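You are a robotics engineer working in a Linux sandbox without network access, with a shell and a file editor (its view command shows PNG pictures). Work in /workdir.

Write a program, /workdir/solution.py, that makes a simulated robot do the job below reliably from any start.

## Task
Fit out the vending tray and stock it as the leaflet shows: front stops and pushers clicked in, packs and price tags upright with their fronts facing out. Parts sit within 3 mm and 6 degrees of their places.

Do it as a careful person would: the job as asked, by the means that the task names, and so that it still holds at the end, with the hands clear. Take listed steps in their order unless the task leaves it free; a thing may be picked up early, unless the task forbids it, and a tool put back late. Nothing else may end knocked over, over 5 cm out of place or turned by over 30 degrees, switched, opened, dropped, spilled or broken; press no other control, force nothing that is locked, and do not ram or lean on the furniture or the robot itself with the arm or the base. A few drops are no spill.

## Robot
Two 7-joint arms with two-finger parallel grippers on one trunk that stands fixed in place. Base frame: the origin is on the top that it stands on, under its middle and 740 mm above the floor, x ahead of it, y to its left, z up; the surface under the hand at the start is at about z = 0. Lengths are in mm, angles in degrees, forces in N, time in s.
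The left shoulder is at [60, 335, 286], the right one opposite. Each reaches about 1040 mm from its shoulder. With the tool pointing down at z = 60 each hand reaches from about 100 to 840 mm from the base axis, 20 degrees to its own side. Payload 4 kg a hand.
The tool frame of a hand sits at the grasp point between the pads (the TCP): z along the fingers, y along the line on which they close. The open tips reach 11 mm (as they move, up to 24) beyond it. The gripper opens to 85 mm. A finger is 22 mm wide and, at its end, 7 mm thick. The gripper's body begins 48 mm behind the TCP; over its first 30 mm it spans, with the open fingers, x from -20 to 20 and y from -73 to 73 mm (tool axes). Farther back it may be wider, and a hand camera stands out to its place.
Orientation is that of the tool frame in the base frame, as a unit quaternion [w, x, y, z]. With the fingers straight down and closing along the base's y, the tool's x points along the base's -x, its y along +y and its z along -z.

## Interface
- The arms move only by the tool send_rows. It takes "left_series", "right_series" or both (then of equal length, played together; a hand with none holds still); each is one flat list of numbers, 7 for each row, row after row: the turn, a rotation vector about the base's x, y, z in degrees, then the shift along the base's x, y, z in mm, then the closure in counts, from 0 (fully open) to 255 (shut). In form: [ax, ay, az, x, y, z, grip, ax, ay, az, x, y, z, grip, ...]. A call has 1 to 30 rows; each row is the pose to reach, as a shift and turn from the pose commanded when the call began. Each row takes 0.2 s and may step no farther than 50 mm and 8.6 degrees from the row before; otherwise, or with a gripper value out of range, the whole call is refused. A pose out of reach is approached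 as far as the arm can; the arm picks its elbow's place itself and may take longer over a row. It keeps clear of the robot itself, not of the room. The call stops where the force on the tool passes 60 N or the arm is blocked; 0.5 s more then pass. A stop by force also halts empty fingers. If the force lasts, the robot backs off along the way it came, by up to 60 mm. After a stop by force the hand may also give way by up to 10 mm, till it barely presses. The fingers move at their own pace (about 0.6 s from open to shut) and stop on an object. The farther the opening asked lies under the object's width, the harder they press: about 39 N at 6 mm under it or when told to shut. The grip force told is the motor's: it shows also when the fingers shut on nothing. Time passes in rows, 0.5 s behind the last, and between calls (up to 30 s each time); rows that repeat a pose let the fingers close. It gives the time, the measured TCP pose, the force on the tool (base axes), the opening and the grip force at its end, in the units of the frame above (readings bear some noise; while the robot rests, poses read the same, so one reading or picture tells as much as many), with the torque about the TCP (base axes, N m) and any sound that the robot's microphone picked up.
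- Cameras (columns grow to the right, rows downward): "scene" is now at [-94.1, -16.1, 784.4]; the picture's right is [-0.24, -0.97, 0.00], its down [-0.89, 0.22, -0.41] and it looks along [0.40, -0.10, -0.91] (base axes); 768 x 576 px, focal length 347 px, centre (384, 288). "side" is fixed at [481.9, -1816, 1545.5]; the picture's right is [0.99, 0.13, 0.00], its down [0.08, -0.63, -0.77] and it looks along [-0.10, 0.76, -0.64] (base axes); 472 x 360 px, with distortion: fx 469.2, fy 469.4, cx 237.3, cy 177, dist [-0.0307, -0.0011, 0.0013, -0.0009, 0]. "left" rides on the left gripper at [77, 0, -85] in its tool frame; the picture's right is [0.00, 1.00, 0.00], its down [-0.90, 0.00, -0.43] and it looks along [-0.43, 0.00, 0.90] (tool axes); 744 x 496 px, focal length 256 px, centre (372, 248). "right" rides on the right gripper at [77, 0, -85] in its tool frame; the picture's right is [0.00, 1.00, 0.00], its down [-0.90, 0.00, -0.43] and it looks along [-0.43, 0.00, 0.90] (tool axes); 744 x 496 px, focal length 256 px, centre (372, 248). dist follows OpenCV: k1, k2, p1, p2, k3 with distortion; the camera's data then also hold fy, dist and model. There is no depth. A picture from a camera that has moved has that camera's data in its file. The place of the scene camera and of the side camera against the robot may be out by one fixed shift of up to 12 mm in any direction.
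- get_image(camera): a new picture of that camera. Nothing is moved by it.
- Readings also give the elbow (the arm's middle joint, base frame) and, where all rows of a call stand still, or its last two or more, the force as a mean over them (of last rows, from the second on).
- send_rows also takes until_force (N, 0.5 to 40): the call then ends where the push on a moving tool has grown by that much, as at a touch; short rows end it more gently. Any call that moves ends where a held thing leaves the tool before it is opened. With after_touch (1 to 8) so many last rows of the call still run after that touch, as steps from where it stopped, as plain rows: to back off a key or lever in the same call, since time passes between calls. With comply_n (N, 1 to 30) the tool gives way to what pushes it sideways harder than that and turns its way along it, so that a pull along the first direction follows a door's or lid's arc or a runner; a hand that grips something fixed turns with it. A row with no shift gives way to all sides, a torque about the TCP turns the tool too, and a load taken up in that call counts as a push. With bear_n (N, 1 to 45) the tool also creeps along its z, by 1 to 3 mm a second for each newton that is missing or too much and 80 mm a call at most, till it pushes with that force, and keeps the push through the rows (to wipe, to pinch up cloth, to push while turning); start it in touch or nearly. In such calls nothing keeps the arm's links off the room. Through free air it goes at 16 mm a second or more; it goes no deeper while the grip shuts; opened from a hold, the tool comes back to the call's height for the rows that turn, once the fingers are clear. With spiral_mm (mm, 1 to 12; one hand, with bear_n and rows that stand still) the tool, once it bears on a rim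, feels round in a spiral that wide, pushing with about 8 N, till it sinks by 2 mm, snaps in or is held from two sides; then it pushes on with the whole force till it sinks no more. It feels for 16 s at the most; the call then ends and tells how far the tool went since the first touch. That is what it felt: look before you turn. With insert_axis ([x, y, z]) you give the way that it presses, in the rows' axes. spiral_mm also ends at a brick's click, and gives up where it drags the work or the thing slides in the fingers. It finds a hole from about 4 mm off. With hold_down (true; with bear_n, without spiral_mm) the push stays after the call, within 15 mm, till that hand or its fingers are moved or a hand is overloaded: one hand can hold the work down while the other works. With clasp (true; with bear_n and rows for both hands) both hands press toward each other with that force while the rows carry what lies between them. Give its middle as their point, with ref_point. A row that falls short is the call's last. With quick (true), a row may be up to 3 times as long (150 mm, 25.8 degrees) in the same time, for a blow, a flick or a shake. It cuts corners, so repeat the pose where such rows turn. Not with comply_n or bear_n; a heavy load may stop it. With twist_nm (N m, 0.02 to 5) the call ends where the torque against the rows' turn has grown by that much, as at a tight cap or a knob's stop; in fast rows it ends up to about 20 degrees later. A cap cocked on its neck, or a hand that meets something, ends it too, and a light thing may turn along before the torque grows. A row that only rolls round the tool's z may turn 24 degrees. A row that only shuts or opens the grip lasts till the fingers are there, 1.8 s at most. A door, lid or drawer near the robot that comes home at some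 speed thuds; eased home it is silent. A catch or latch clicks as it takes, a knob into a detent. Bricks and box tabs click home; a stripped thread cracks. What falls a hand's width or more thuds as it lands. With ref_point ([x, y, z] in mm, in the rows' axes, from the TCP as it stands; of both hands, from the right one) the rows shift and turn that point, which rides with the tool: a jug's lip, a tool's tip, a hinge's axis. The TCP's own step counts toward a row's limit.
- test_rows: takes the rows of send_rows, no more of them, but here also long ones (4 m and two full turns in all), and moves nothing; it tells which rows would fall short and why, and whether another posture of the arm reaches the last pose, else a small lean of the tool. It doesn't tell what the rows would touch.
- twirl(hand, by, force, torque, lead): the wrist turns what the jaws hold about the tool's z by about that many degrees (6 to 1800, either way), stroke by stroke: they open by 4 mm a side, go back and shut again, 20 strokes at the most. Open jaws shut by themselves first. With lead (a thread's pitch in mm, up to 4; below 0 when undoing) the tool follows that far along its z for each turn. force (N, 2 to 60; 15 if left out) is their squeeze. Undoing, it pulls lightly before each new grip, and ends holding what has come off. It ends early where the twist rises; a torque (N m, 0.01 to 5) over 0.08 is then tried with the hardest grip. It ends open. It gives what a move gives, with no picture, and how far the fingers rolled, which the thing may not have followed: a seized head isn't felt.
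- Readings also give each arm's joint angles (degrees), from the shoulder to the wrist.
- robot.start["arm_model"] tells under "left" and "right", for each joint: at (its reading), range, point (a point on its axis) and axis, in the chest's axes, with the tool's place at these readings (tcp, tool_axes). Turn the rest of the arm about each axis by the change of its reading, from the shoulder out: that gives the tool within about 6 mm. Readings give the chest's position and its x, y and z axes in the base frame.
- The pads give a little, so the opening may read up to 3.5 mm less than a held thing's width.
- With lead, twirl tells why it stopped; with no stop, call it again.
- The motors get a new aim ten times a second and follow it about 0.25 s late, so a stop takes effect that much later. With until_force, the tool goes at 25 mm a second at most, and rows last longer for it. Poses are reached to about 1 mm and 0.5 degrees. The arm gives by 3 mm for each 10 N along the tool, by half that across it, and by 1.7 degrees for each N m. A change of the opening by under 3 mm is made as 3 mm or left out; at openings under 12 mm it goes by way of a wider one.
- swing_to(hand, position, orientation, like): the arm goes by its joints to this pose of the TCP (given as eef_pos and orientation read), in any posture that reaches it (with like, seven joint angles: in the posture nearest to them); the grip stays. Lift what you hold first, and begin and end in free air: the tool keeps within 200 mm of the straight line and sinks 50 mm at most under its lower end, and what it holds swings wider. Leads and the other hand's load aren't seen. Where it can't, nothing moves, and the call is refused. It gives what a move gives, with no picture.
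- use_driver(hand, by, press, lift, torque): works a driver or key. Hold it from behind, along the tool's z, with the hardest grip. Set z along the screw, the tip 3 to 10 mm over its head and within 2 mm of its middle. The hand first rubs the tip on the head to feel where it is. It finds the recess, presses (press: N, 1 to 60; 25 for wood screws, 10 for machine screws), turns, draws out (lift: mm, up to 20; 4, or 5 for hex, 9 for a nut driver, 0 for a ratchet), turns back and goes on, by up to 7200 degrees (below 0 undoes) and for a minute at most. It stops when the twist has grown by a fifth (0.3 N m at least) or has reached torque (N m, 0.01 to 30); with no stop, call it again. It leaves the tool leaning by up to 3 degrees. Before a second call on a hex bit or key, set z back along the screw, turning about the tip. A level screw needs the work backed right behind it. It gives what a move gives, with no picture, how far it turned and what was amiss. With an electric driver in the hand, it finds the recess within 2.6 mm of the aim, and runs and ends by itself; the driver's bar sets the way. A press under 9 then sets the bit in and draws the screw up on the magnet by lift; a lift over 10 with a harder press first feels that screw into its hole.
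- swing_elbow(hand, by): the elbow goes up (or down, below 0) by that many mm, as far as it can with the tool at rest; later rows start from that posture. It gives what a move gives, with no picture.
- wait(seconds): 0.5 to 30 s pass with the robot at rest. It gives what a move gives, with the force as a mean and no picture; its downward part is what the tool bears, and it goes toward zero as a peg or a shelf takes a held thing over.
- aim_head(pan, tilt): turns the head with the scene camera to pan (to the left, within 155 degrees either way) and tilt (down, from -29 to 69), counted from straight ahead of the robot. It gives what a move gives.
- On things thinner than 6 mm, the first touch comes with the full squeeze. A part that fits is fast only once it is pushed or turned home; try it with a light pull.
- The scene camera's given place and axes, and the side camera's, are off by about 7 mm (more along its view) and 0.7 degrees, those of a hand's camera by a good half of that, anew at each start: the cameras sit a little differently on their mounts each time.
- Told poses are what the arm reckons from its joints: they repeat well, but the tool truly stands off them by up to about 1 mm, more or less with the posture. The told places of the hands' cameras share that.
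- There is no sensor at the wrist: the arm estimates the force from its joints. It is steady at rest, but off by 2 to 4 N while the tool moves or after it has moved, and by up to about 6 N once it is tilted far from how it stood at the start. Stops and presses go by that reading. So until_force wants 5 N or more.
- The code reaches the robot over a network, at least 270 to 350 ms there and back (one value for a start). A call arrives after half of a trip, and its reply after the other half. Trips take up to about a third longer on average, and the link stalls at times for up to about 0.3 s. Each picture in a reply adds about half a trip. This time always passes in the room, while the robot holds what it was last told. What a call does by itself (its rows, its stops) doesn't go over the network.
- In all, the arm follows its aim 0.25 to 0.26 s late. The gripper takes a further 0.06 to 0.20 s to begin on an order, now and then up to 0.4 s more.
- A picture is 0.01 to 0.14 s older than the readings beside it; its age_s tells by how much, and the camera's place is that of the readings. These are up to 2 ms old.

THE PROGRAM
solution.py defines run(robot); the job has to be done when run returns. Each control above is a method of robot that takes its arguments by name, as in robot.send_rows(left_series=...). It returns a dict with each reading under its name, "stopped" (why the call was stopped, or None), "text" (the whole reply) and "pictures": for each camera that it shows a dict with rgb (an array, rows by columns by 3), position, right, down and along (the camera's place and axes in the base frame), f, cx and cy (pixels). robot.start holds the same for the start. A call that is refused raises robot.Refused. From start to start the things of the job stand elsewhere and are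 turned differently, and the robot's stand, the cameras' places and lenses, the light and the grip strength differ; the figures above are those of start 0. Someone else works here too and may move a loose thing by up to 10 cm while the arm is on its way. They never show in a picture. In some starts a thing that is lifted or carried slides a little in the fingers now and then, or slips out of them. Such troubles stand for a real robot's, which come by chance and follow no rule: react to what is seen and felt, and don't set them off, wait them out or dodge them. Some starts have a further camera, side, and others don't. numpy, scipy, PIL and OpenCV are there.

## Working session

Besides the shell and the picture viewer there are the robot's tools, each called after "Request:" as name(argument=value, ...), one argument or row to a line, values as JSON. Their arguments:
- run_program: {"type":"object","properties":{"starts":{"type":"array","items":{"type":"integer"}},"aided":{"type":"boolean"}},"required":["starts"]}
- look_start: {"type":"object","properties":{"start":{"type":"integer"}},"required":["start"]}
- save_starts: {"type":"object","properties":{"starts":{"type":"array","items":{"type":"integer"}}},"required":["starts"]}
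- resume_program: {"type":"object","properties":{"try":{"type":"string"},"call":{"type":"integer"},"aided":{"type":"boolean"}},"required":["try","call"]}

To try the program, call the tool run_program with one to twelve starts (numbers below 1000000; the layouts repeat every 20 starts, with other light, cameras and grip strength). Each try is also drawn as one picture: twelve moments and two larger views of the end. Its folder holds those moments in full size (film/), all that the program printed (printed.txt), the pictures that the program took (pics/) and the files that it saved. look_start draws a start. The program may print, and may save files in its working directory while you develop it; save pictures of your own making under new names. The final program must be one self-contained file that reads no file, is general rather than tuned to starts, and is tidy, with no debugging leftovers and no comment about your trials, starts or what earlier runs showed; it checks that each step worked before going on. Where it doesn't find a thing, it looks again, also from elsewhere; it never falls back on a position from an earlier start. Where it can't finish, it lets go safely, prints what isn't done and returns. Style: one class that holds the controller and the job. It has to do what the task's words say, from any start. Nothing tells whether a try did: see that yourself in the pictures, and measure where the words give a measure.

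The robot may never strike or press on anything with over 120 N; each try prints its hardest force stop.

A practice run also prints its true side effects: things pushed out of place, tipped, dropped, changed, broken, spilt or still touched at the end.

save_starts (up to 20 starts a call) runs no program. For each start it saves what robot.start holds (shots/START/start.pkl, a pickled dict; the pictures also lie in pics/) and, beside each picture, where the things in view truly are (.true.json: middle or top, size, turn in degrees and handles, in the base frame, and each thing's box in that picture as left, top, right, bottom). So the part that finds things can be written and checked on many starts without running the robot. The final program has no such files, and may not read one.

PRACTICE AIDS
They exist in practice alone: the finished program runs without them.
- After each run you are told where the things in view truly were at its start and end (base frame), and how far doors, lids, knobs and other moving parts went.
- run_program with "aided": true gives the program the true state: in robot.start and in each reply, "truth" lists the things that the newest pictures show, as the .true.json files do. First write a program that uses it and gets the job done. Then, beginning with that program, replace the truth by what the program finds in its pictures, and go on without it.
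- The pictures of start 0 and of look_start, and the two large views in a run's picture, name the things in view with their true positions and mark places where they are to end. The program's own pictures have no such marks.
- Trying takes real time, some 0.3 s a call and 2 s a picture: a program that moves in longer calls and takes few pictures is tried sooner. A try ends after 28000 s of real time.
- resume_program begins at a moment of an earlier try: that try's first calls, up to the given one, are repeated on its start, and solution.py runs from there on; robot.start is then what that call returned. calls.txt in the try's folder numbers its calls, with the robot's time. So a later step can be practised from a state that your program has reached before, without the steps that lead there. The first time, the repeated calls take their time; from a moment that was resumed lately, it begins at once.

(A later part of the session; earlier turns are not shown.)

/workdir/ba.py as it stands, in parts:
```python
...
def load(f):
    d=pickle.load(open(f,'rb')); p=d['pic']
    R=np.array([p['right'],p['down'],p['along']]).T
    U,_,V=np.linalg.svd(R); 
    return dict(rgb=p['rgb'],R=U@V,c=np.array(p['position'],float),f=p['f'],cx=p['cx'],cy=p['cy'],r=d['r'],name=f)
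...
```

```bash
cd /workdir && grep -h "out of reach\|fell short" runs/011_start*/log.txt | sed 's/  */ /g' | cut -c1-330 | head -60; python3 - <<'E'
import pickle,glob,numpy as np
np.set_printoptions(precision=1,suppress=True,linewidth=200)
for f in sorted(glob.glob('runs/011_start2/v*.pkl')):
    d=pickle.load(open(f,'rb')); s=d['state']
    print(f[-8:],d['cam'],s['clock'],'L',np.array(s['left_joint angles']),np.array(s['left_elbow']),'R',np.array(s['right_joint angles']),np.array(s['right_elbow']))
d=pickle.load(open('shots/0/start.pkl','rb'))
for j in d['arm_model']['left']['joints'] if 'joints' in d['arm_model']['left'] else d['arm_model']['left']: print(j)
E
```

```text
 63.4 r 6 [ 318.4 -575.1 299.5] e [18.4 44.9 -0.5][-0.5 0.1 -7.2] F [-0.3 -0.8 -0.6] g 85.2 0.2 right hand out of reach, approached as far as the arm can: row 5 (row 5: joint 1, 7 at its end (1 is at the shoulder); short by 11.0 mm and 2.0 degrees)
 63.4 !! survey the right hand fell short of its pose
 302.2 r 17 [ 333.8 -577.9 285.6] e [ 33.8 42.1 -14.4][ 0.2 0. -10.4] F [-0.3 -0.4 0.4] g 12.0 0.0 right hand out of reach, approached as far as the arm can: row 16 (row 16: joint 1, 7 at its end (1 is at the shoulder); short by 14.0 mm and 3.0 degrees)
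 302.2 !! pick the right hand fell short of its pose
 413.7 r 19 [ 340.9 -278.1 160.3] e [ -6.2 65.4 -22.1][ -5.8 -15.6 8.4] F [ 0.1 -0.4 -0.2] g 40.0 33.3 right hand out of reach, approached as far as the arm can: row 17 (row 17: joint 1, 6 at its end (1 is at the shoulder); short by 10.0 mm and 3.0 degrees)
 413.7 !! hand_over the right hand fell short of its pose
 667.4 r 30 [ 307.4 -589. 289.1] e [ 7.4 31. -10.9][ 3.8 -0.7 -27.5] F [ 0.7 -0.7 0. ] g 62.0 0.0 right hand out of reach, approached as far as the arm can: row 27 (row 27: joint 1, 7 at its end (1 is at the shoulder); short by 6.0 mm and 4.0 degrees)
 667.4 !! hand_over the right hand fell short of its pose
 291.9 r 22 [ 359.8 -557.7 277.7] e [ 59.8 62.3 -22.3][-0.1 0.1 -3.6] F [0.1 0.3 0. ] g 10.9 0.0 right hand out of reach, approached as far as the arm can: row 20 (row 20: joint 1, 7 at its end (1 is at the shoulder); short by 6.0 mm and 0.0 degrees)
 291.9 !! pick the right hand fell short of its pose
 449.4 r 27 [ 311.4 -578.9 285. ] e [ 11.4 41.1 -15. ][ 4.9 1.2 -27.3] F [ 0.1 -0.8 -0.6] g 62.0 0.1 right hand out of reach, approached as far as the arm can: row 24 (row 24: joint 1, 7 at its end (1 is at the shoulder); short by 8.0 mm and 4.0 degrees)
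 449.4 !! hand_over the right hand fell short of its pose
 63.1 r 7 [ 332.8 -571.7 299.4] e [32.8 48.3 -0.6][-0. -0.3 -6.7] F [ 0.7 -1. 0.9] g 85.3 0.1 right hand out of reach, approached as far as the arm can: row 6 (row 6: joint 1, 7 at its end (1 is at the shoulder); short by 21.0 mm and 2.0 degrees)
 63.1 !! survey the right hand fell short of its pose
 99.4 l 11 [318.5 566.4 299.9] e [ 18.5 -53.6 -0.1][ 0.3 -0.1 4.2] F [1.7 1.1 0.8] g 85.3 0.1 left hand out of reach, approached as far as the arm can: row 10 (row 10: joint 1, 7 at its end (1 is at the shoulder); short by 16.0 mm and 1.0 degrees)
 99.4 !! survey the left hand fell short of its pose
 135.5 l 11 [319.2 565.8 299.6] e [ 19.2 -54.2 -0.4][ 0.2 -0. 4.1] F [1.4 0.4 1.8] g 85.3 0.0 left hand out of reach, approached as far as the arm can: row 10 (row 10: joint 1, 7 at its end (1 is at the shoulder); short by 17.0 mm and 1.0 degrees)
 135.5 !! survey the left hand fell short of its pose
 35.3 l 8 [314.9 570.8 299.2] e [ 14.9 -49.2 -0.8][ 0.2 -0. 5.8] F [-0.3 -1. -1.1] g 85.3 0.1 left hand out of reach, approached as far as the arm can: row 7 (row 7: joint 1, 7 at its end (1 is at the shoulder); short by 11.0 mm and 1.0 degrees)
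 35.3 !! survey the left hand fell short of its pose
 634.4 r 27 [ 401.9 -215. 166.2] e [ 24.2 31. -13. ][-3.6 -0.8 -0.9] F [-0.7 -2.5 0.9] g 49.9 35.4 right hand out of reach, approached as far as the arm can: row 27 (row 27: joint 1, 6 at its end (1 is at the shoulder); short by 42.0 mm and 4.0 degrees)
 634.4 !! hand_over the right hand fell short of its pose
 638.1 r 23 15 [ 400.8 -212.4 212.6] e [ -1.1 2.6 -87.4][-0.6 -0.1 -0. ] F [-0.6 -2.1 0.7] g 49.9 34.7 right hand out of reach, approached as far as the arm can: row 9 (row 9: joint 1, 6 at its end (1 is at the shoulder); short by 7.0 mm and 0.0 degrees)
 671.5 r 23 [ 388.3 -239.2 156.2] e [ 10.7 6.7 -22.8][-11.6 15. -5.5] F [ 0.1 -1.5 0.6] g 49.9 36.5 right hand out of reach, approached as far as the arm can: row 21 (row 21: joint 1, 6 at its end (1 is at the shoulder); short by 5.0 mm and 4.0 degrees)
 671.5 !! hand_over the right hand fell short of its pose
 675.2 r 24 15 [ 387. -236.3 203.7] e [ -1.3 2.9 -96.3][-0. -0.3 0.2] F [-0.3 -1.3 -0.1] g 49.9 36.3 right hand out of reach, approached as far as the arm can: row 9 (row 9: joint 1, 6 at its end (1 is at the shoulder); short by 7.0 mm and 0.0 degrees)
 707.5 r 23 [ 388.1 -238.7 156.3] e [ 10.5 7.1 -22.7][-11.1 15. -5.5] F [ 1.3 -2.2 0. ] g 49.9 35.9 right hand out of reach, approached as far as the arm can: row 21 (row 21: joint 1, 6 at its end (1 is at the shoulder); short by 5.0 mm and 4.0 degrees)
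 707.5 !! hand_over the right hand fell short of its pose
 711.3 r 24 15 [ 387.5 -235.5 203.4] e [ -0.6 3.2 -96.6][-0.6 -0.1 0.3] F [-1.2 0.4 -0.1] g 49.9 36.7 right hand out of reach, approached as far as the arm can: row 9 (row 9: joint 1, 6 at its end (1 is at the shoulder); short by 7.0 mm and 0.0 degrees)
 744.6 r 23 [ 387.9 -238.3 156.3] e [ 10.3 7.5 -22.7][-11.3 14.3 -5.3] F [-1.9 -1.1 -1. ] g 49.9 37.1 right hand out of reach, approached as far as the arm can: row 21 (row 21: joint 1, 6 at its end (1 is at the shoulder); short by 4.0 mm and 3.0 degrees)
 744.6 !! hand_over the right hand fell short of its pose
 748.4 r 24 15 [ 387.2 -235.9 204.2] e [ -0.7 2.4 -95.8][-0.1 0.1 0. ] F [-0.9 -1.2 1. ] g 49.9 36.5 right hand out of reach, approached as far as the arm can: row 9 (row 9: joint 1, 6 at its end (1 is at the shoulder); short by 7.0 mm and 0.0 degrees)
 767.1 r 26 [ 323.7 -586.3 274.7] e [ 23.7 33.7 -25.3][ 0.7 0.7 -17.7] F [-0.1 0.3 1.2] g 58.0 0.0 right hand out of reach, approached as far as the arm can: row 24 (row 24: joint 1, 7 at its end (1 is at the shoulder); short by 6.0 mm and 2.0 degrees)
 767.1 !! withdraw the right hand fell short of its pose
 37.7 l 10 [322.1 566.2 299. ] e [ 22.1 -53.8 -1. ][-0.1 -0.1 4.7] F [ 2.2 -2.1 1.4] g 85.3 0.0 left hand out of reach, approached as far as the arm can: row 9 (row 9: joint 1, 7 at its end (1 is at the shoulder); short by 19.0 mm and 1.0 degrees)
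 37.7 !! survey the left hand fell short of its pose
 74.7 l 10 [322.8 566.3 300. ] e [ 22.8 -53.7 0. ][0.1 0.1 4.3] F [ 1. -2.1 -0.6] g 85.3 0.1 left hand out of reach, approached as far as the arm can: row 9 (row 9: joint 1, 7 at its end (1 is at the shoulder); short by 18.0 mm and 1.0 degrees)
 74.7 !! survey the left hand fell short of its pose
 110.1 l 10 [321.3 566.8 300. ] e [ 21.3 -53.2 0. ][ 0.2 -0. 4.4] F [ 1.1 -1.9 0.8] g 85.3 0.1 left hand out of reach, approached as far as the arm can: row 9 (row 9: joint 1, 7 at its end (1 is at the shoulder); short by 18.0 mm and 1.0 degrees)
 110.1 !! survey the left hand fell short of its pose
 37.6 l 10 [320.3 566.4 299.3] e [ 20.3 -53.6 -0.7][0.2 0.1 4.6] F [-0.7 -0.3 0.7] g 85.2 0.0 left hand out of reach, approached as far as the arm can: row 9 (row 9: joint 1, 7 at its end (1 is at the shoulder); short by 16.0 mm and 1.0 degrees)
 37.6 !! survey the left hand fell short of its pose
 75.2 l 10 [320.7 567. 299.8] e [ 20.7 -53. -0.2][0.3 0. 4.5] F [ 0.9 -1. 1. ] g 85.2 0.0 left hand out of reach, approached as far as the arm can: row 9 (row 9: joint 1, 7 at its end (1 is at the shoulder); short by 16.0 mm and 1.0 degrees)
 75.2 !! survey the left hand fell short of its pose
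 113.0 l 10 [320.6 566.9 299.6] e [ 20.6 -53.1 -0.4][ 0.2 -0. 4.5] F [0.5 0.9 0. ] g 85.2 0.1 left hand out of reach, approached as far as the arm can: row 9 (row 9: joint 1, 7 at its end (1 is at the shoulder); short by 16.0 mm and 1.0 degrees)
 113.0 !! survey the left hand fell short of its pose
v001.pkl scene 8.3 L [-45.5  10.1   6.   96.7  -0.9  73.1 171.5] [108.  387.2 699.8] R [-102.7   28.2  -78.5   94.9   27.9   80.3  140.6] [   6.8 -516.2  660. ]
v002.pkl left 14.9 L [ 36.6  23.1 -32.6  79.9  12.3  80.5  21.2] [194.  239.  674.1] R [-102.7   28.2  -78.5   94.9   27.9   80.3  140.6] [   6.8 -516.2  660. ]
v003.pkl left 18.6 L [ 43.8  30.3 -15.1  99.5   9.7  51.7 -33.1] [216.1 188.2 650.1] R [-102.7   28.2  -78.5   94.9   27.9   80.3  140.6] [   6.8 -516.2  660. ]
v004.pkl left 22.1 L [ 39.7  43.5 -26.9  95.9  25.3  46.8  12.1] [285.  151.  593.1] R [-102.7   28.2  -78.5   94.9   27.9   80.3  140.6] [   6.8 -516.2  660. ]
v005.pkl left 26.2 L [ 27.6  46.1 -49.5  85.5  36.9  65.8  86. ] [329.  197.9 580.9] R [-102.7   28.2  -78.5   94.9   27.9   80.3  140.6] [   6.8 -516.2  660. ]
v006.pkl left 29.8 L [-15.7 -16.1 -37.  118.5 -10.1  74.5  72.6] [-57.9 303.9 688.9] R [-102.7   28.2  -78.5   94.9   27.9   80.3  140.6] [   6.9 -517.   659. ]
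v007.pkl left 32.5 L [-13.   19.6 -42.1  90.6  13.1  75.2  59.3] [192.2 368.1 684. ] R [-102.7   28.2  -78.5   94.9   27.9   80.3  140.6] [   7.  -515.9  659.9]
v008.pkl right 40.8 L [-71.2  11.8 -25.4  95.9   5.3  73.3 164.7] [ 81.  411.1 698. ] R [-109.2   -0.3 -141.6  105.    -0.4   74.8   57.6] [  46.  -319.1  707. ]
v009.pkl right 44.4 L [-71.2  11.8 -25.4  95.9   5.3  73.3 164.8] [ 81.  411.1 698. ] R [-121.1  -17.5 -141.   124.5  -16.    43.1   20.6] [ 113. -210.  686.]
v010.pkl right 48.0 L [-71.2  11.8 -25.4  95.9   5.3  73.3 164.8] [ 81.  411.1 698. ] R [-127.3  -29.1 -153.6  125.3  -25.    30.7   82.5] [ 171.9 -154.9  651.9]
v011.pkl right 52.1 L [-71.2  11.8 -25.4  95.9   5.3  73.3 164.8] [ 81.  411.1 698. ] R [-129.   -21.5 -155.9  115.3  -12.1   45.5  150.4] [ 144.9 -197.1  676. ]
v012.pkl right 56.5 L [-71.2  11.8 -25.3  95.9   5.3  73.3 164.8] [ 81.  411.1 698. ] R [-149.    20.7 -138.9  120.6   13.9   75.8   94.7] [ -73.  -390.9  681.1]
v013.pkl right 59.7 L [-71.2  11.8 -25.3  95.9   5.3  73.3 164.8] [ 81.  411.1 698. ] R [-154.9  -19.1 -125.4   93.   -16.4   76.1  121.9] [ 183.  -255.1  682.2]
v014.pkl scene 71.7 L [-71.2  11.8 -25.3  95.9   5.3  73.3 164.8] [ 81.  411.1 698. ] R [-80.7  14.  -37.9  95.1   8.8  74.4 161.5] [  69.  -428.1  695.1]
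v015.pkl left 78.5 L [-81.8 -38.3 -99.   79.  -37.8  93.3  67.9] [  9.2  68.9 612.1] R [-80.7  14.  -37.9  95.1   8.8  74.4 161.5] [  69.  -428.1  695.1]
v016.pkl left 82.1 L [-83.9 -57.  -95.2  98.9 -57.7  80.6  28.5] [ 10. -23. 510.] R [-80.7  14.  -37.9  95.1   8.8  74.4 161.5] [  69.  -428.1  695.1]
v017.pkl left 85.7 L [ -89.1  -58.6 -112.    95.7  -58.3   68.1   82.1] [ 40.  -32.1 499.9] R [-80.7  14.  -37.9  95.1   8.8  74.4 161.5] [  69.  -428.1  695.1]
v018.pkl left 89.8 L [ -97.1  -46.3 -124.7   86.   -39.8   68.6  149. ] [ 83.1  23.  573.1] R [-80.7  14.  -37.9  95.1   8.8  74.4 161.5] [  69.  -428.1  695.1]
v019.pkl left 93.3 L [-51.3 -29.9 -50.1 118.5 -23.1  82.3  98.6] [-79.9 167.9 648. ] R [-80.7  14.  -37.9  95.1   8.8  74.4 161.5] [  69.  -428.1  695.1]
v020.pkl left 95.9 L [-117.1  -30.5 -103.6   89.9  -29.6   83.5  105.3] [148.  129.1 645. ] R [-80.7  13.9 -37.9  95.1   8.8  74.3 161.5] [  69.  -427.   694.8]
v021.pkl scene 107.8 L [-80.9  13.9 -38.3  95.3   9.1  74.2 160.9] [ 69.  427.1 694.9] R [-80.7  14.  -37.9  95.1   8.8  74.4 161.5] [  68.9 -428.   695. ]
v022.pkl left 114.4 L [-81.1 -44.5 -88.9  78.8 -45.1  99.1  73.9] [  2.2  36.  582. ] R [-80.7  14.  -37.9  95.1   8.8  74.4 161.5] [  68.9 -428.   695. ]
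v023.pkl left 117.3 L [-84.  -63.7 -87.   98.8 -63.7  89.   33.3] [  9.1 -47.1 466.2] R [-80.7  14.  -37.9  95.1   8.8  74.4 161.5] [  68.9 -428.   695. ]
v024.pkl left 121.6 L [ -86.6  -65.3 -101.8   95.3  -66.    77.2   86.5] [ 24.  -53.1 456. ] R [-80.7  14.  -37.9  95.1   8.8  74.4 161.5] [  68.9 -428.   695. ]
v025.pkl left 125.7 L [ -92.5  -52.8 -111.3   85.5  -49.9   76.2  155.7] [ 61.1  -9.1 534.9] R [-80.7  14.  -37.9  95.1   8.8  74.4 161.5] [  68.9 -428.   695. ]
v026.pkl left 129.4 L [-65.8 -39.8 -49.3 118.3 -29.1  90.4 114.1] [-58.9  84.  605.9] R [-80.7  14.  -37.8  95.1   8.8  74.4 161.5] [  68.9 -428.   695. ]
v027.pkl left 131.9 L [-114.5  -38.3  -90.9   90.3  -38.4   89.4  114. ] [160.   84.2 611.9] R [-80.7  13.9 -37.9  95.1   8.8  74.3 161.5] [  68.9 -427.   694.9]
at
range
point
axis
slides
tcp
tool_axes
```

```bash
cd /workdir && grep -n "PARK\|def park" -A2 src_ctx3/f_job.py | head -30; python3 - <<'E'
import pickle,glob,numpy as np
np.set_printoptions(precision=1,suppress=True,linewidth=200)
d=pickle.load(open('shots/0/start.pkl','rb'))
for h in ('left','right'):
  m=d['arm_model'][h]
  for k in m: print(h,k,np.array(m[k]).tolist())
E
grep -n "fell short\|out of reach" runs/009_start*/log.txt runs/010*/log.txt | wc -l
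```

```text
135:    def park(self, hand):
136-        """Takes an empty hand out of the other's way."""
137-        y = SIDE[hand] * 440 + (0 if self.tray is None else self.tray[1, 3])
left at [-1.62, 16.19, -33.9, 88.13, 9.08, 78.57, 147.05]
left range [[-175.0, 175.0], [-126.0, 126.0], [-175.0, 175.0], [2.0, 145.0], [-175.0, 175.0], [-117.0, 117.0], [-175.0, 175.0]]
left point [[60.0, 330.0, -128.3], [59.8, 335.4, 0.0], [118.3, 343.4, 202.1], [173.7, 339.7, 405.1], [341.6, 222.9, 364.4], [428.5, 166.2, 343.2], [428.1, 166.1, 175.7]]
left axis [[0.0, 0.0, -1.0], [-0.0283, 0.9996, 0.0], [0.2788, 0.0079, 0.9603], [0.5118, 0.8449, -0.1555], [0.8212, -0.5343, -0.2001], [0.5452, 0.8383, -0.0009], [-0.0021, 0.0003, -1.0]]
left slides [False, False, False, False, False, False, False]
left tcp [427.8, 166.1, 33.7]
left tool_axes [[-1.0, 0.0015, 0.0021], [0.0015, 1.0, 0.0003], [-0.0021, 0.0003, -1.0]]
right at [-0.25, 21.72, -38.45, 89.68, 13.84, 73.35, 139.84]
right range [[-175.0, 175.0], [-126.0, 126.0], [-175.0, 175.0], [2.0, 145.0], [-175.0, 175.0], [-117.0, 117.0], [-175.0, 175.0]]
right point [[60.0, -330.0, -128.3], [60.0, -335.4, 0.0], [137.8, -342.1, 195.5], [212.0, -337.4, 392.4], [361.0, -203.5, 334.6], [438.4, -137.8, 304.4], [438.5, -137.3, 137.0]]
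right axis [[0.0, 0.0, 1.0], [0.0044, 1.0, 0.0], [-0.37, 0.0016, -0.929], [-0.5743, 0.7857, 0.2301], [-0.7324, -0.6186, 0.2845], [-0.6451, 0.7641, 0.0008], [-0.0011, -0.002, 1.0]]
right slides [False, False, False, False, False, False, False]
right tcp [438.7, -137.0, -5.1]
right tool_axes [[-1.0, -0.0002, -0.0011], [-0.0002, 1.0, 0.002], [0.0011, 0.002, -1.0]]
17
```

```bash
cd /workdir && cat > js.py <<'E'
import pickle,glob,sys,numpy as np
np.set_printoptions(precision=0,suppress=True,linewidth=200)
def swivel(s,h):
    sd=1 if h=='left' else -1
    from scipy.spatial.transform import Rotation as R
    sh=np.array([60,335*sd,286.]); r=R.from_quat(np.roll(s[h+'_orientation'],-1)).as_matrix()
    w=np.array(s[h+'_eef_pos'])-309.5*r[:,2]-sh; e=np.array(s[h+'_elbow'])-sh
    u=w/np.linalg.norm(w); up=np.array([0,0,1.])-u[2]*u; up/=np.linalg.norm(up); out=np.cross(up,u)*sd
    return np.degrees(np.arctan2(e@out,e@up))
if __name__=='__main__':
  for f in sorted(glob.glob(f'runs/{int(sys.argv[1]):03d}_start{sys.argv[2]}/v*.pkl')):
    d=pickle.load(open(f,'rb')); s=d['state']; h=d['cam']
    if h=='scene': continue
    print(f[-7:-4],h[0],int(s['clock']),np.array(s[h+'_eef_pos']),np.array(s[h+'_joint angles']),'sw %.0f'%swivel(s,h))
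E
python3 js.py 11 0 | head -70; python3 js.py 9 13 | head -60
```

```text
002 l 15 [241. -56. 314.] [ 32.  23. -48.  84.  18.  80.   9.] sw 22
003 l 18 [266. -35. 146.] [ 41.  29. -28. 105.  17.  50. -47.] sw 15
004 l 22 [272. -76.  70.] [ 38.  44. -38. 101.  36.  47.  -3.] sw 27
005 l 26 [299. -91. 145.] [ 26.  49. -63.  92.  46.  68.  71.] sw 46
006 l 30 [230. 203. 296.] [-32. -20. -45. 118. -15.  77.  82.] sw -28
007 l 33 [392. 204. 296.] [-26.  15. -59.  99.  14.  74.  54.] sw 17
008 r 41 [ 242. -150.  315.] [-42. -19. -63. 110. -17.  80.  74.] sw -31
009 r 44 [ 265. -172.  144.] [-83. -34. -90. 131. -42.  57.  49.] sw -44
010 r 48 [ 272. -131.   70.] [-100.  -34. -124.  132.  -50.   38.  104.] sw -31
011 r 53 [ 298. -116.  145.] [-106.  -20. -134.  122.  -21.   45.  156.] sw -19
012 r 56 [ 230. -411.  294.] [-134.   26. -132.  121.   19.   78.   84.] sw 32
013 r 60 [ 392. -410.  295.] [-137.  -17. -104.  101.  -17.   75.  127.] sw -25
015 l 80 [242. -56. 315.] [-71. -43. -86.  84. -44.  98.  70.] sw -63
016 l 84 [265. -35. 145.] [ -77.  -49. -102.  104.  -51.   72.   20.] sw -54
017 l 87 [272. -76.  69.] [ -86.  -51. -122.  101.  -51.   59.   74.] sw -43
018 l 92 [298. -90. 144.] [ -95.  -39. -136.   92.  -30.   61.  138.] sw -29
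019 l 97 [230. 204. 295.] [-36. -22. -47. 118. -16.  77.  84.] sw -31
020 l 100 [391. 204. 295.] [-29.  17. -64.  99.  16.  74.  52.] sw 20
021 r 109 [ 242. -150.  315.] [-67. -43. -54. 110. -34.  97. 108.] sw -70
022 r 113 [ 265. -172.  146.] [-89. -66. -64. 132. -55.  91.  77.] sw -88
023 r 117 [ 271. -130.   70.] [-87. -64. -86. 132. -68.  76. 127.] sw -73
024 r 121 [ 298. -117.  146.] [ -89.  -32. -106.  122.  -39.   55.  175.] sw -37
025 r 125 [ 230. -410.  295.] [-88. -23. -38. 121. -15.  78. 146.] sw -30
026 r 129 [ 392. -411.  295.] [-69.  16. -69. 101.  16.  74.  86.] sw 20
027 l 167 [345. 144. 145.] [-10.  30. -59. 118.  34.  50. 111.] sw 28
028 l 170 [346. 143. 106.] [ -5.  34. -53. 121.  40.  44. 106.] sw 29
029 l 184 [ 277. -200.   86.] [ 46.  56. -44.  75.  39.  65.  86.] sw 37
030 l 196 [ 276. -155.  123.] [ 41.  49. -46.  83.  37.  64.  86.] sw 35
031 l 201 [346. 177. 145.] [-16.  28. -58. 121.  32.  48. 118.] sw 26
032 l 205 [348. 176. 105.] [-10.  32. -52. 124.  39.  42. 111.] sw 27
033 l 217 [ 276. -139.   86.] [ 41.  50. -44.  88.  38.  58.  84.] sw 34
034 l 230 [275. -95. 123.] [ 35.  43. -46.  95.  36.  58.  86.] sw 32
035 l 237 [423.  72. 144.] [ 34.  29.  -1. 101.   1.  50. -36.] sw 1
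036 l 240 [421.  72.  78.] [ 35.  35.  -1. 105.   1.  40. -36.] sw 2
037 r 279 [275. -59.  87.] [ -92.  -37. -123.  122.  -45.   46.   -2.] sw -33
038 r 295 [ 276. -103.  124.] [ -90.  -30. -115.  125.  -38.   48.   -1.] sw -32
039 l 318 [382. 299. 145.] [-24.  20. -37. 122.  18.  43. -88.] sw 14
040 l 320 [385. 298. 114.] [-22.  25. -36. 124.  24.  38. -92.] sw 16
041 r 358 [265. 302. 147.] [ -92.  -68. -108.   42.  -62.   94.   44.] sw -67
042 r 361 [267. 302. 114.] [ -91.  -70. -108.   45.  -63.   91.   47.] sw -67
043 r 387 [275. 254. 146.] [ -90.  -62. -115.   57.  -53.   87.  138.] sw -57
044 r 389 [275. 254.  78.] [ -89.  -67. -117.   61.  -56.   80.  140.] sw -57
045 r 452 [ 506. -546.  145.] [ -7.  36.  30.  92. -21.  58. -76.] sw -18
046 r 454 [ 539. -486.  145.] [  1.  37.  30.  90. -21.  59. -84.] sw -18
047 r 457 [ 500. -554.  145.] [ -8.  36.  30.  91. -21.  58. -75.] sw -18
048 r 459 [ 540. -483.  145.] [  1.  38.  30.  89. -21.  59. -85.] sw -18
049 r 462 [ 540. -484.   77.] [ -1.  43.  28.  93. -24.  50. -82.] sw -18
050 r 465 [ 501. -554.  146.] [ -8.  36.  30.  91. -21.  58. -75.] sw -18
051 r 469 [ 535. -494.  144.] [ -0.  37.  30.  90. -21.  59. -83.] sw -18
052 r 472 [ 540. -487.   78.] [ -1.  43.  28.  93. -25.  50. -81.] sw -18
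053 l 517 [269.   1.  86.] [ 19.  46. -60. 114.  52.  53.  73.] sw 41
054 l 529 [271. -44. 125.] [ 22.  46. -63. 104.  47.  61.  76.] sw 43
055 r 542 [211. 214. 144.] [ -80.  -54. -120.   73.  -46.   77.   74.] sw -48
056 r 544 [211. 213.  96.] [ -80.  -58. -122.   76.  -49.   72.   76.] sw -48
057 r 557 [219. -30. 101.] [ -75.  -40. -112.  122.  -48.   53.   82.] sw -40
058 r 581 [223. 307. 144.] [ -89.  -64. -121.   45.  -50.   89.   37.] sw -54
059 r 583 [223. 307.  96.] [ -88.  -67. -122.   49.  -52.   84.   40.] sw -54
060 r 596 [218. -99. 102.] [ -79.  -32. -112.  132.  -45.   44.   90.] sw -34
061 r 620 [161. 125. 145.] [ -84.  -37. -137.   96.  -39.   64.  124.] sw -28
062 r 624 [161. 126.  78.] [ -87.  -43. -141.  100.  -45.   56.  130.] sw -27
063 l 693 [563. 285. 145.] [-15.  40. -34.  87.  24.  60.   5.] sw 23
064 l 695 [564. 284.  96.] [-13.  44. -31.  90.  26.  53.   3.] sw 22
065 l 709 [ 219. -169.  100.] [ 48.  49. -43.  86.  37.  59. -11.] sw 33
066 l 731 [475. 207. 145.] [-24.  47. -68. 101.  48.  66.  91.] sw 47
067 l 735 [475. 209. 114.] [-22.  49. -65. 104.  51.  62.  88.] sw 46
068 l 749 [278. -27. 119.] [ 27.  38. -47. 107.  35.  51.  -2.] sw 29
069 l 772 [404. 353. 144.] [-18.  20. -17. 118.   8.  43. -34.] sw 7
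070 l 775 [405. 351. 113.] [-17.  24. -17. 121.  11.  38. -38.] sw 8
071 l 791 [ 280. -100.  118.] [ 35.  44. -46.  94.  36.  58.  -4.] sw 32
072 l 813 [ 143. -447.  145.] [  69.   70.  -22.   25.   -6.   72. -114.] sw 25
002 l 13 [314.   3. 315.] [ 26.  18. -36.  87.  10.  78.  28.] sw 14
003 l 16 [337.  24. 145.] [ 35.  27. -18. 106.  11.  49. -28.] sw 9
004 l 20 [344. -17.  70.] [ 31.  41. -30. 103.  28.  44.  14.] sw 20
005 l 24 [368. -32. 145.] [ 18.  44. -54.  93.  39.  63.  88.] sw 37
006 l 28 [243. 262. 295.] [-38. -20. -38. 120. -13.  77.  95.] sw -26
007 l 31 [464. 262. 294.] [-27.  22. -52.  90.  18.  76.  63.] sw 22
008 r 37 [314. -93. 315.] [  2.  10. -48.  98.   8.  76.  39.] sw 10
009 r 41 [ 337. -113.  145.] [ 16.  22. -29. 117.  15.  45. -24.] sw 12
010 r 44 [343. -71.  71.] [ 16.  37. -37. 116.  35.  39.  14.] sw 23
011 r 48 [369. -58. 145.] [  0.  42. -65. 106.  44.  61.  88.] sw 41
012 r 52 [ 243. -352.  295.] [-105.   31. -131.  121.   23.   82.   56.] sw 42
013 r 55 [ 464. -352.  294.] [-49.  31. -74.  91.  30.  81.  63.] sw 38
014 l 91 [398. 193. 105.] [ 13.  26. -11. 118.   8.  37. -29.] sw 6
015 l 106 [ 327. -150.   86.] [ 35.  56. -52.  80.  46.  65.  86.] sw 43
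016 l 113 [ 327. -151.   86.] [ 35.  56. -51.  80.  46.  65.  87.] sw 42
017 l 124 [ 328. -149.  104.] [ 35.  55. -52.  80.  44.  67.  88.] sw 42
018 l 133 [403. 131. 100.] [ 24.  29.  -9. 113.   7.  38. -36.] sw 5
019 l 149 [327. -90.  86.] [ 28.  52. -52.  92.  45.  59.  87.] sw 40
020 l 159 [328. -90. 103.] [ 28.  50. -52.  91.  44.  61.  88.] sw 39
021 l 167 [412. 261. 105.] [  4.  25.  -8. 120.   5.  36. -16.] sw 4
022 l 179 [328.  -9.  86.] [ 47.  34.  -6. 107.   5.  40. -56.] sw 5
023 l 187 [324. -10.  85.] [ 47.  34.  -6. 107.   5.  40. -57.] sw 5
024 l 198 [326. -10. 103.] [ 48.  32.  -6. 106.   5.  42. -56.] sw 4
025 l 202 [404. 286. 101.] [  2.  24.  -6. 122.   3.  34. -13.] sw 3
026 l 214 [327.  50.  86.] [ 43.  30.  -4. 116.   3.  35. -49.] sw 3
027 l 225 [326.  50. 103.] [ 43.  27.  -4. 114.   3.  38. -49.] sw 3
028 r 235 [192. 103.  96.] [ 47.  41. -40. 101.  33.  50. -15.] sw 27
029 r 247 [270.  20. 102.] [ 30.  37. -43. 110.  34.  47.  -1.] sw 26
030 r 263 [271.  19.  99.] [ 30.  37. -42. 110.  34.  46.  -1.] sw 25
031 r 266 [277. 219.  96.] [ 50.  56. -41.  69.  36.  68.   9.] sw 35
032 r 279 [269. -50. 101.] [ 21.  32. -44. 121.  34.  40.   2.] sw 23
033 r 289 [270. -50. 102.] [ 22.  31. -43. 120.  33.  41.   3.] sw 23
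034 r 305 [270. -50.  99.] [ 22.  32. -43. 121.  33.  40.   4.] sw 22
035 r 310 [165. 216.  97.] [ 59.  51. -38.  78.  33.  62. -13.] sw 30
036 r 323 [ 269. -120.  100.] [ 10.  27. -45. 130.  32.  35.  11.] sw 20
037 r 337 [ 270. -120.   98.] [ 12.  27. -43. 130.  33.  34.  10.] sw 20
038 l 345 [374. 372. 114.] [ -7.  20.   1. 126.  -1.  35.  81.] sw 0
039 l 358 [330.  20. 119.] [ 42.  28.  -9. 109.   6.  43.  36.] sw 5
040 l 366 [331.  19. 120.] [ 42.  28.  -9. 108.   6.  44.  35.] sw 5
041 l 381 [330.  20. 116.] [ 42.  29. -10. 109.   7.  43.  35.] sw 6
042 l 386 [325. 337. 114.] [ -9.  15.  -8. 135.   4.  31.  83.] sw 3
043 l 398 [330. -50. 119.] [ 44.  35. -15.  98.  11.  49.  26.] sw 10
044 l 407 [331. -51. 119.] [ 45.  34. -14.  98.  10.  49.  27.] sw 9
045 l 422 [330. -50. 116.] [ 46.  35. -14.  98.  10.  48.  26.] sw 9
046 r 429 [ 306. -459.   80.] [-52.  25. -30. 134.  27.  27.  50.] sw 14
047 r 438 [ 307. -460.   71.] [-49.  26. -27. 135.  29.  24.  47.] sw 13
048 r 442 [ 402. -298.  180.] [-21.  43. -15.  88. -13.  89. -29.] sw 11
049 l 464 [ 330. -120.  118.] [ 49.  41. -17.  85.  13.  56.  21.] sw 13
050 l 480 [ 330. -118.  117.] [ 48.  41. -17.  86.  13.  55.  21.] sw 13
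051 l 484 [ 462. -125.  102.] [ 40.  52. -17.  65.  14.  64.  33.] sw 15
052 l 497 [236.  20.  85.] [ 47.  28. -18. 121.  16.  33.  14.] sw 10
053 l 508 [237.  19. 100.] [ 45.  27. -20. 119.  14.  36.  16.] sw 10
054 l 512 [463.  25. 102.] [ 25.  41. -19.  90.  15.  52.  41.] sw 14
055 l 523 [235. -50.  84.] [ 51.  34. -20. 109.  17.  39.   9.] sw 12
056 l 530 [236. -52.  86.] [ 52.  34. -20. 108.  17.  40.   9.] sw 12
057 l 539 [235. -59.  83.] [ 59.  42. -17.  93.  18.  61.   6.] sw 13
058 l 547 [235. -58.  84.] [ 59.  42. -17.  93.  18.  61.   6.] sw 13
059 l 555 [234. -58.  83.] [ 59.  42. -17.  93.  18.  61.   7.] sw 13
060 l 563 [235. -57.  84.] [ 59.  42. -17.  94.  18.  61.   6.] sw 13
061 l 571 [235. -60.  84.] [ 58.  42. -17.  93.  18.  61.   7.] sw 13Exception ignored on flushing sys.stdout:
BrokenPipeError: [Errno 32] Broken pipe
```

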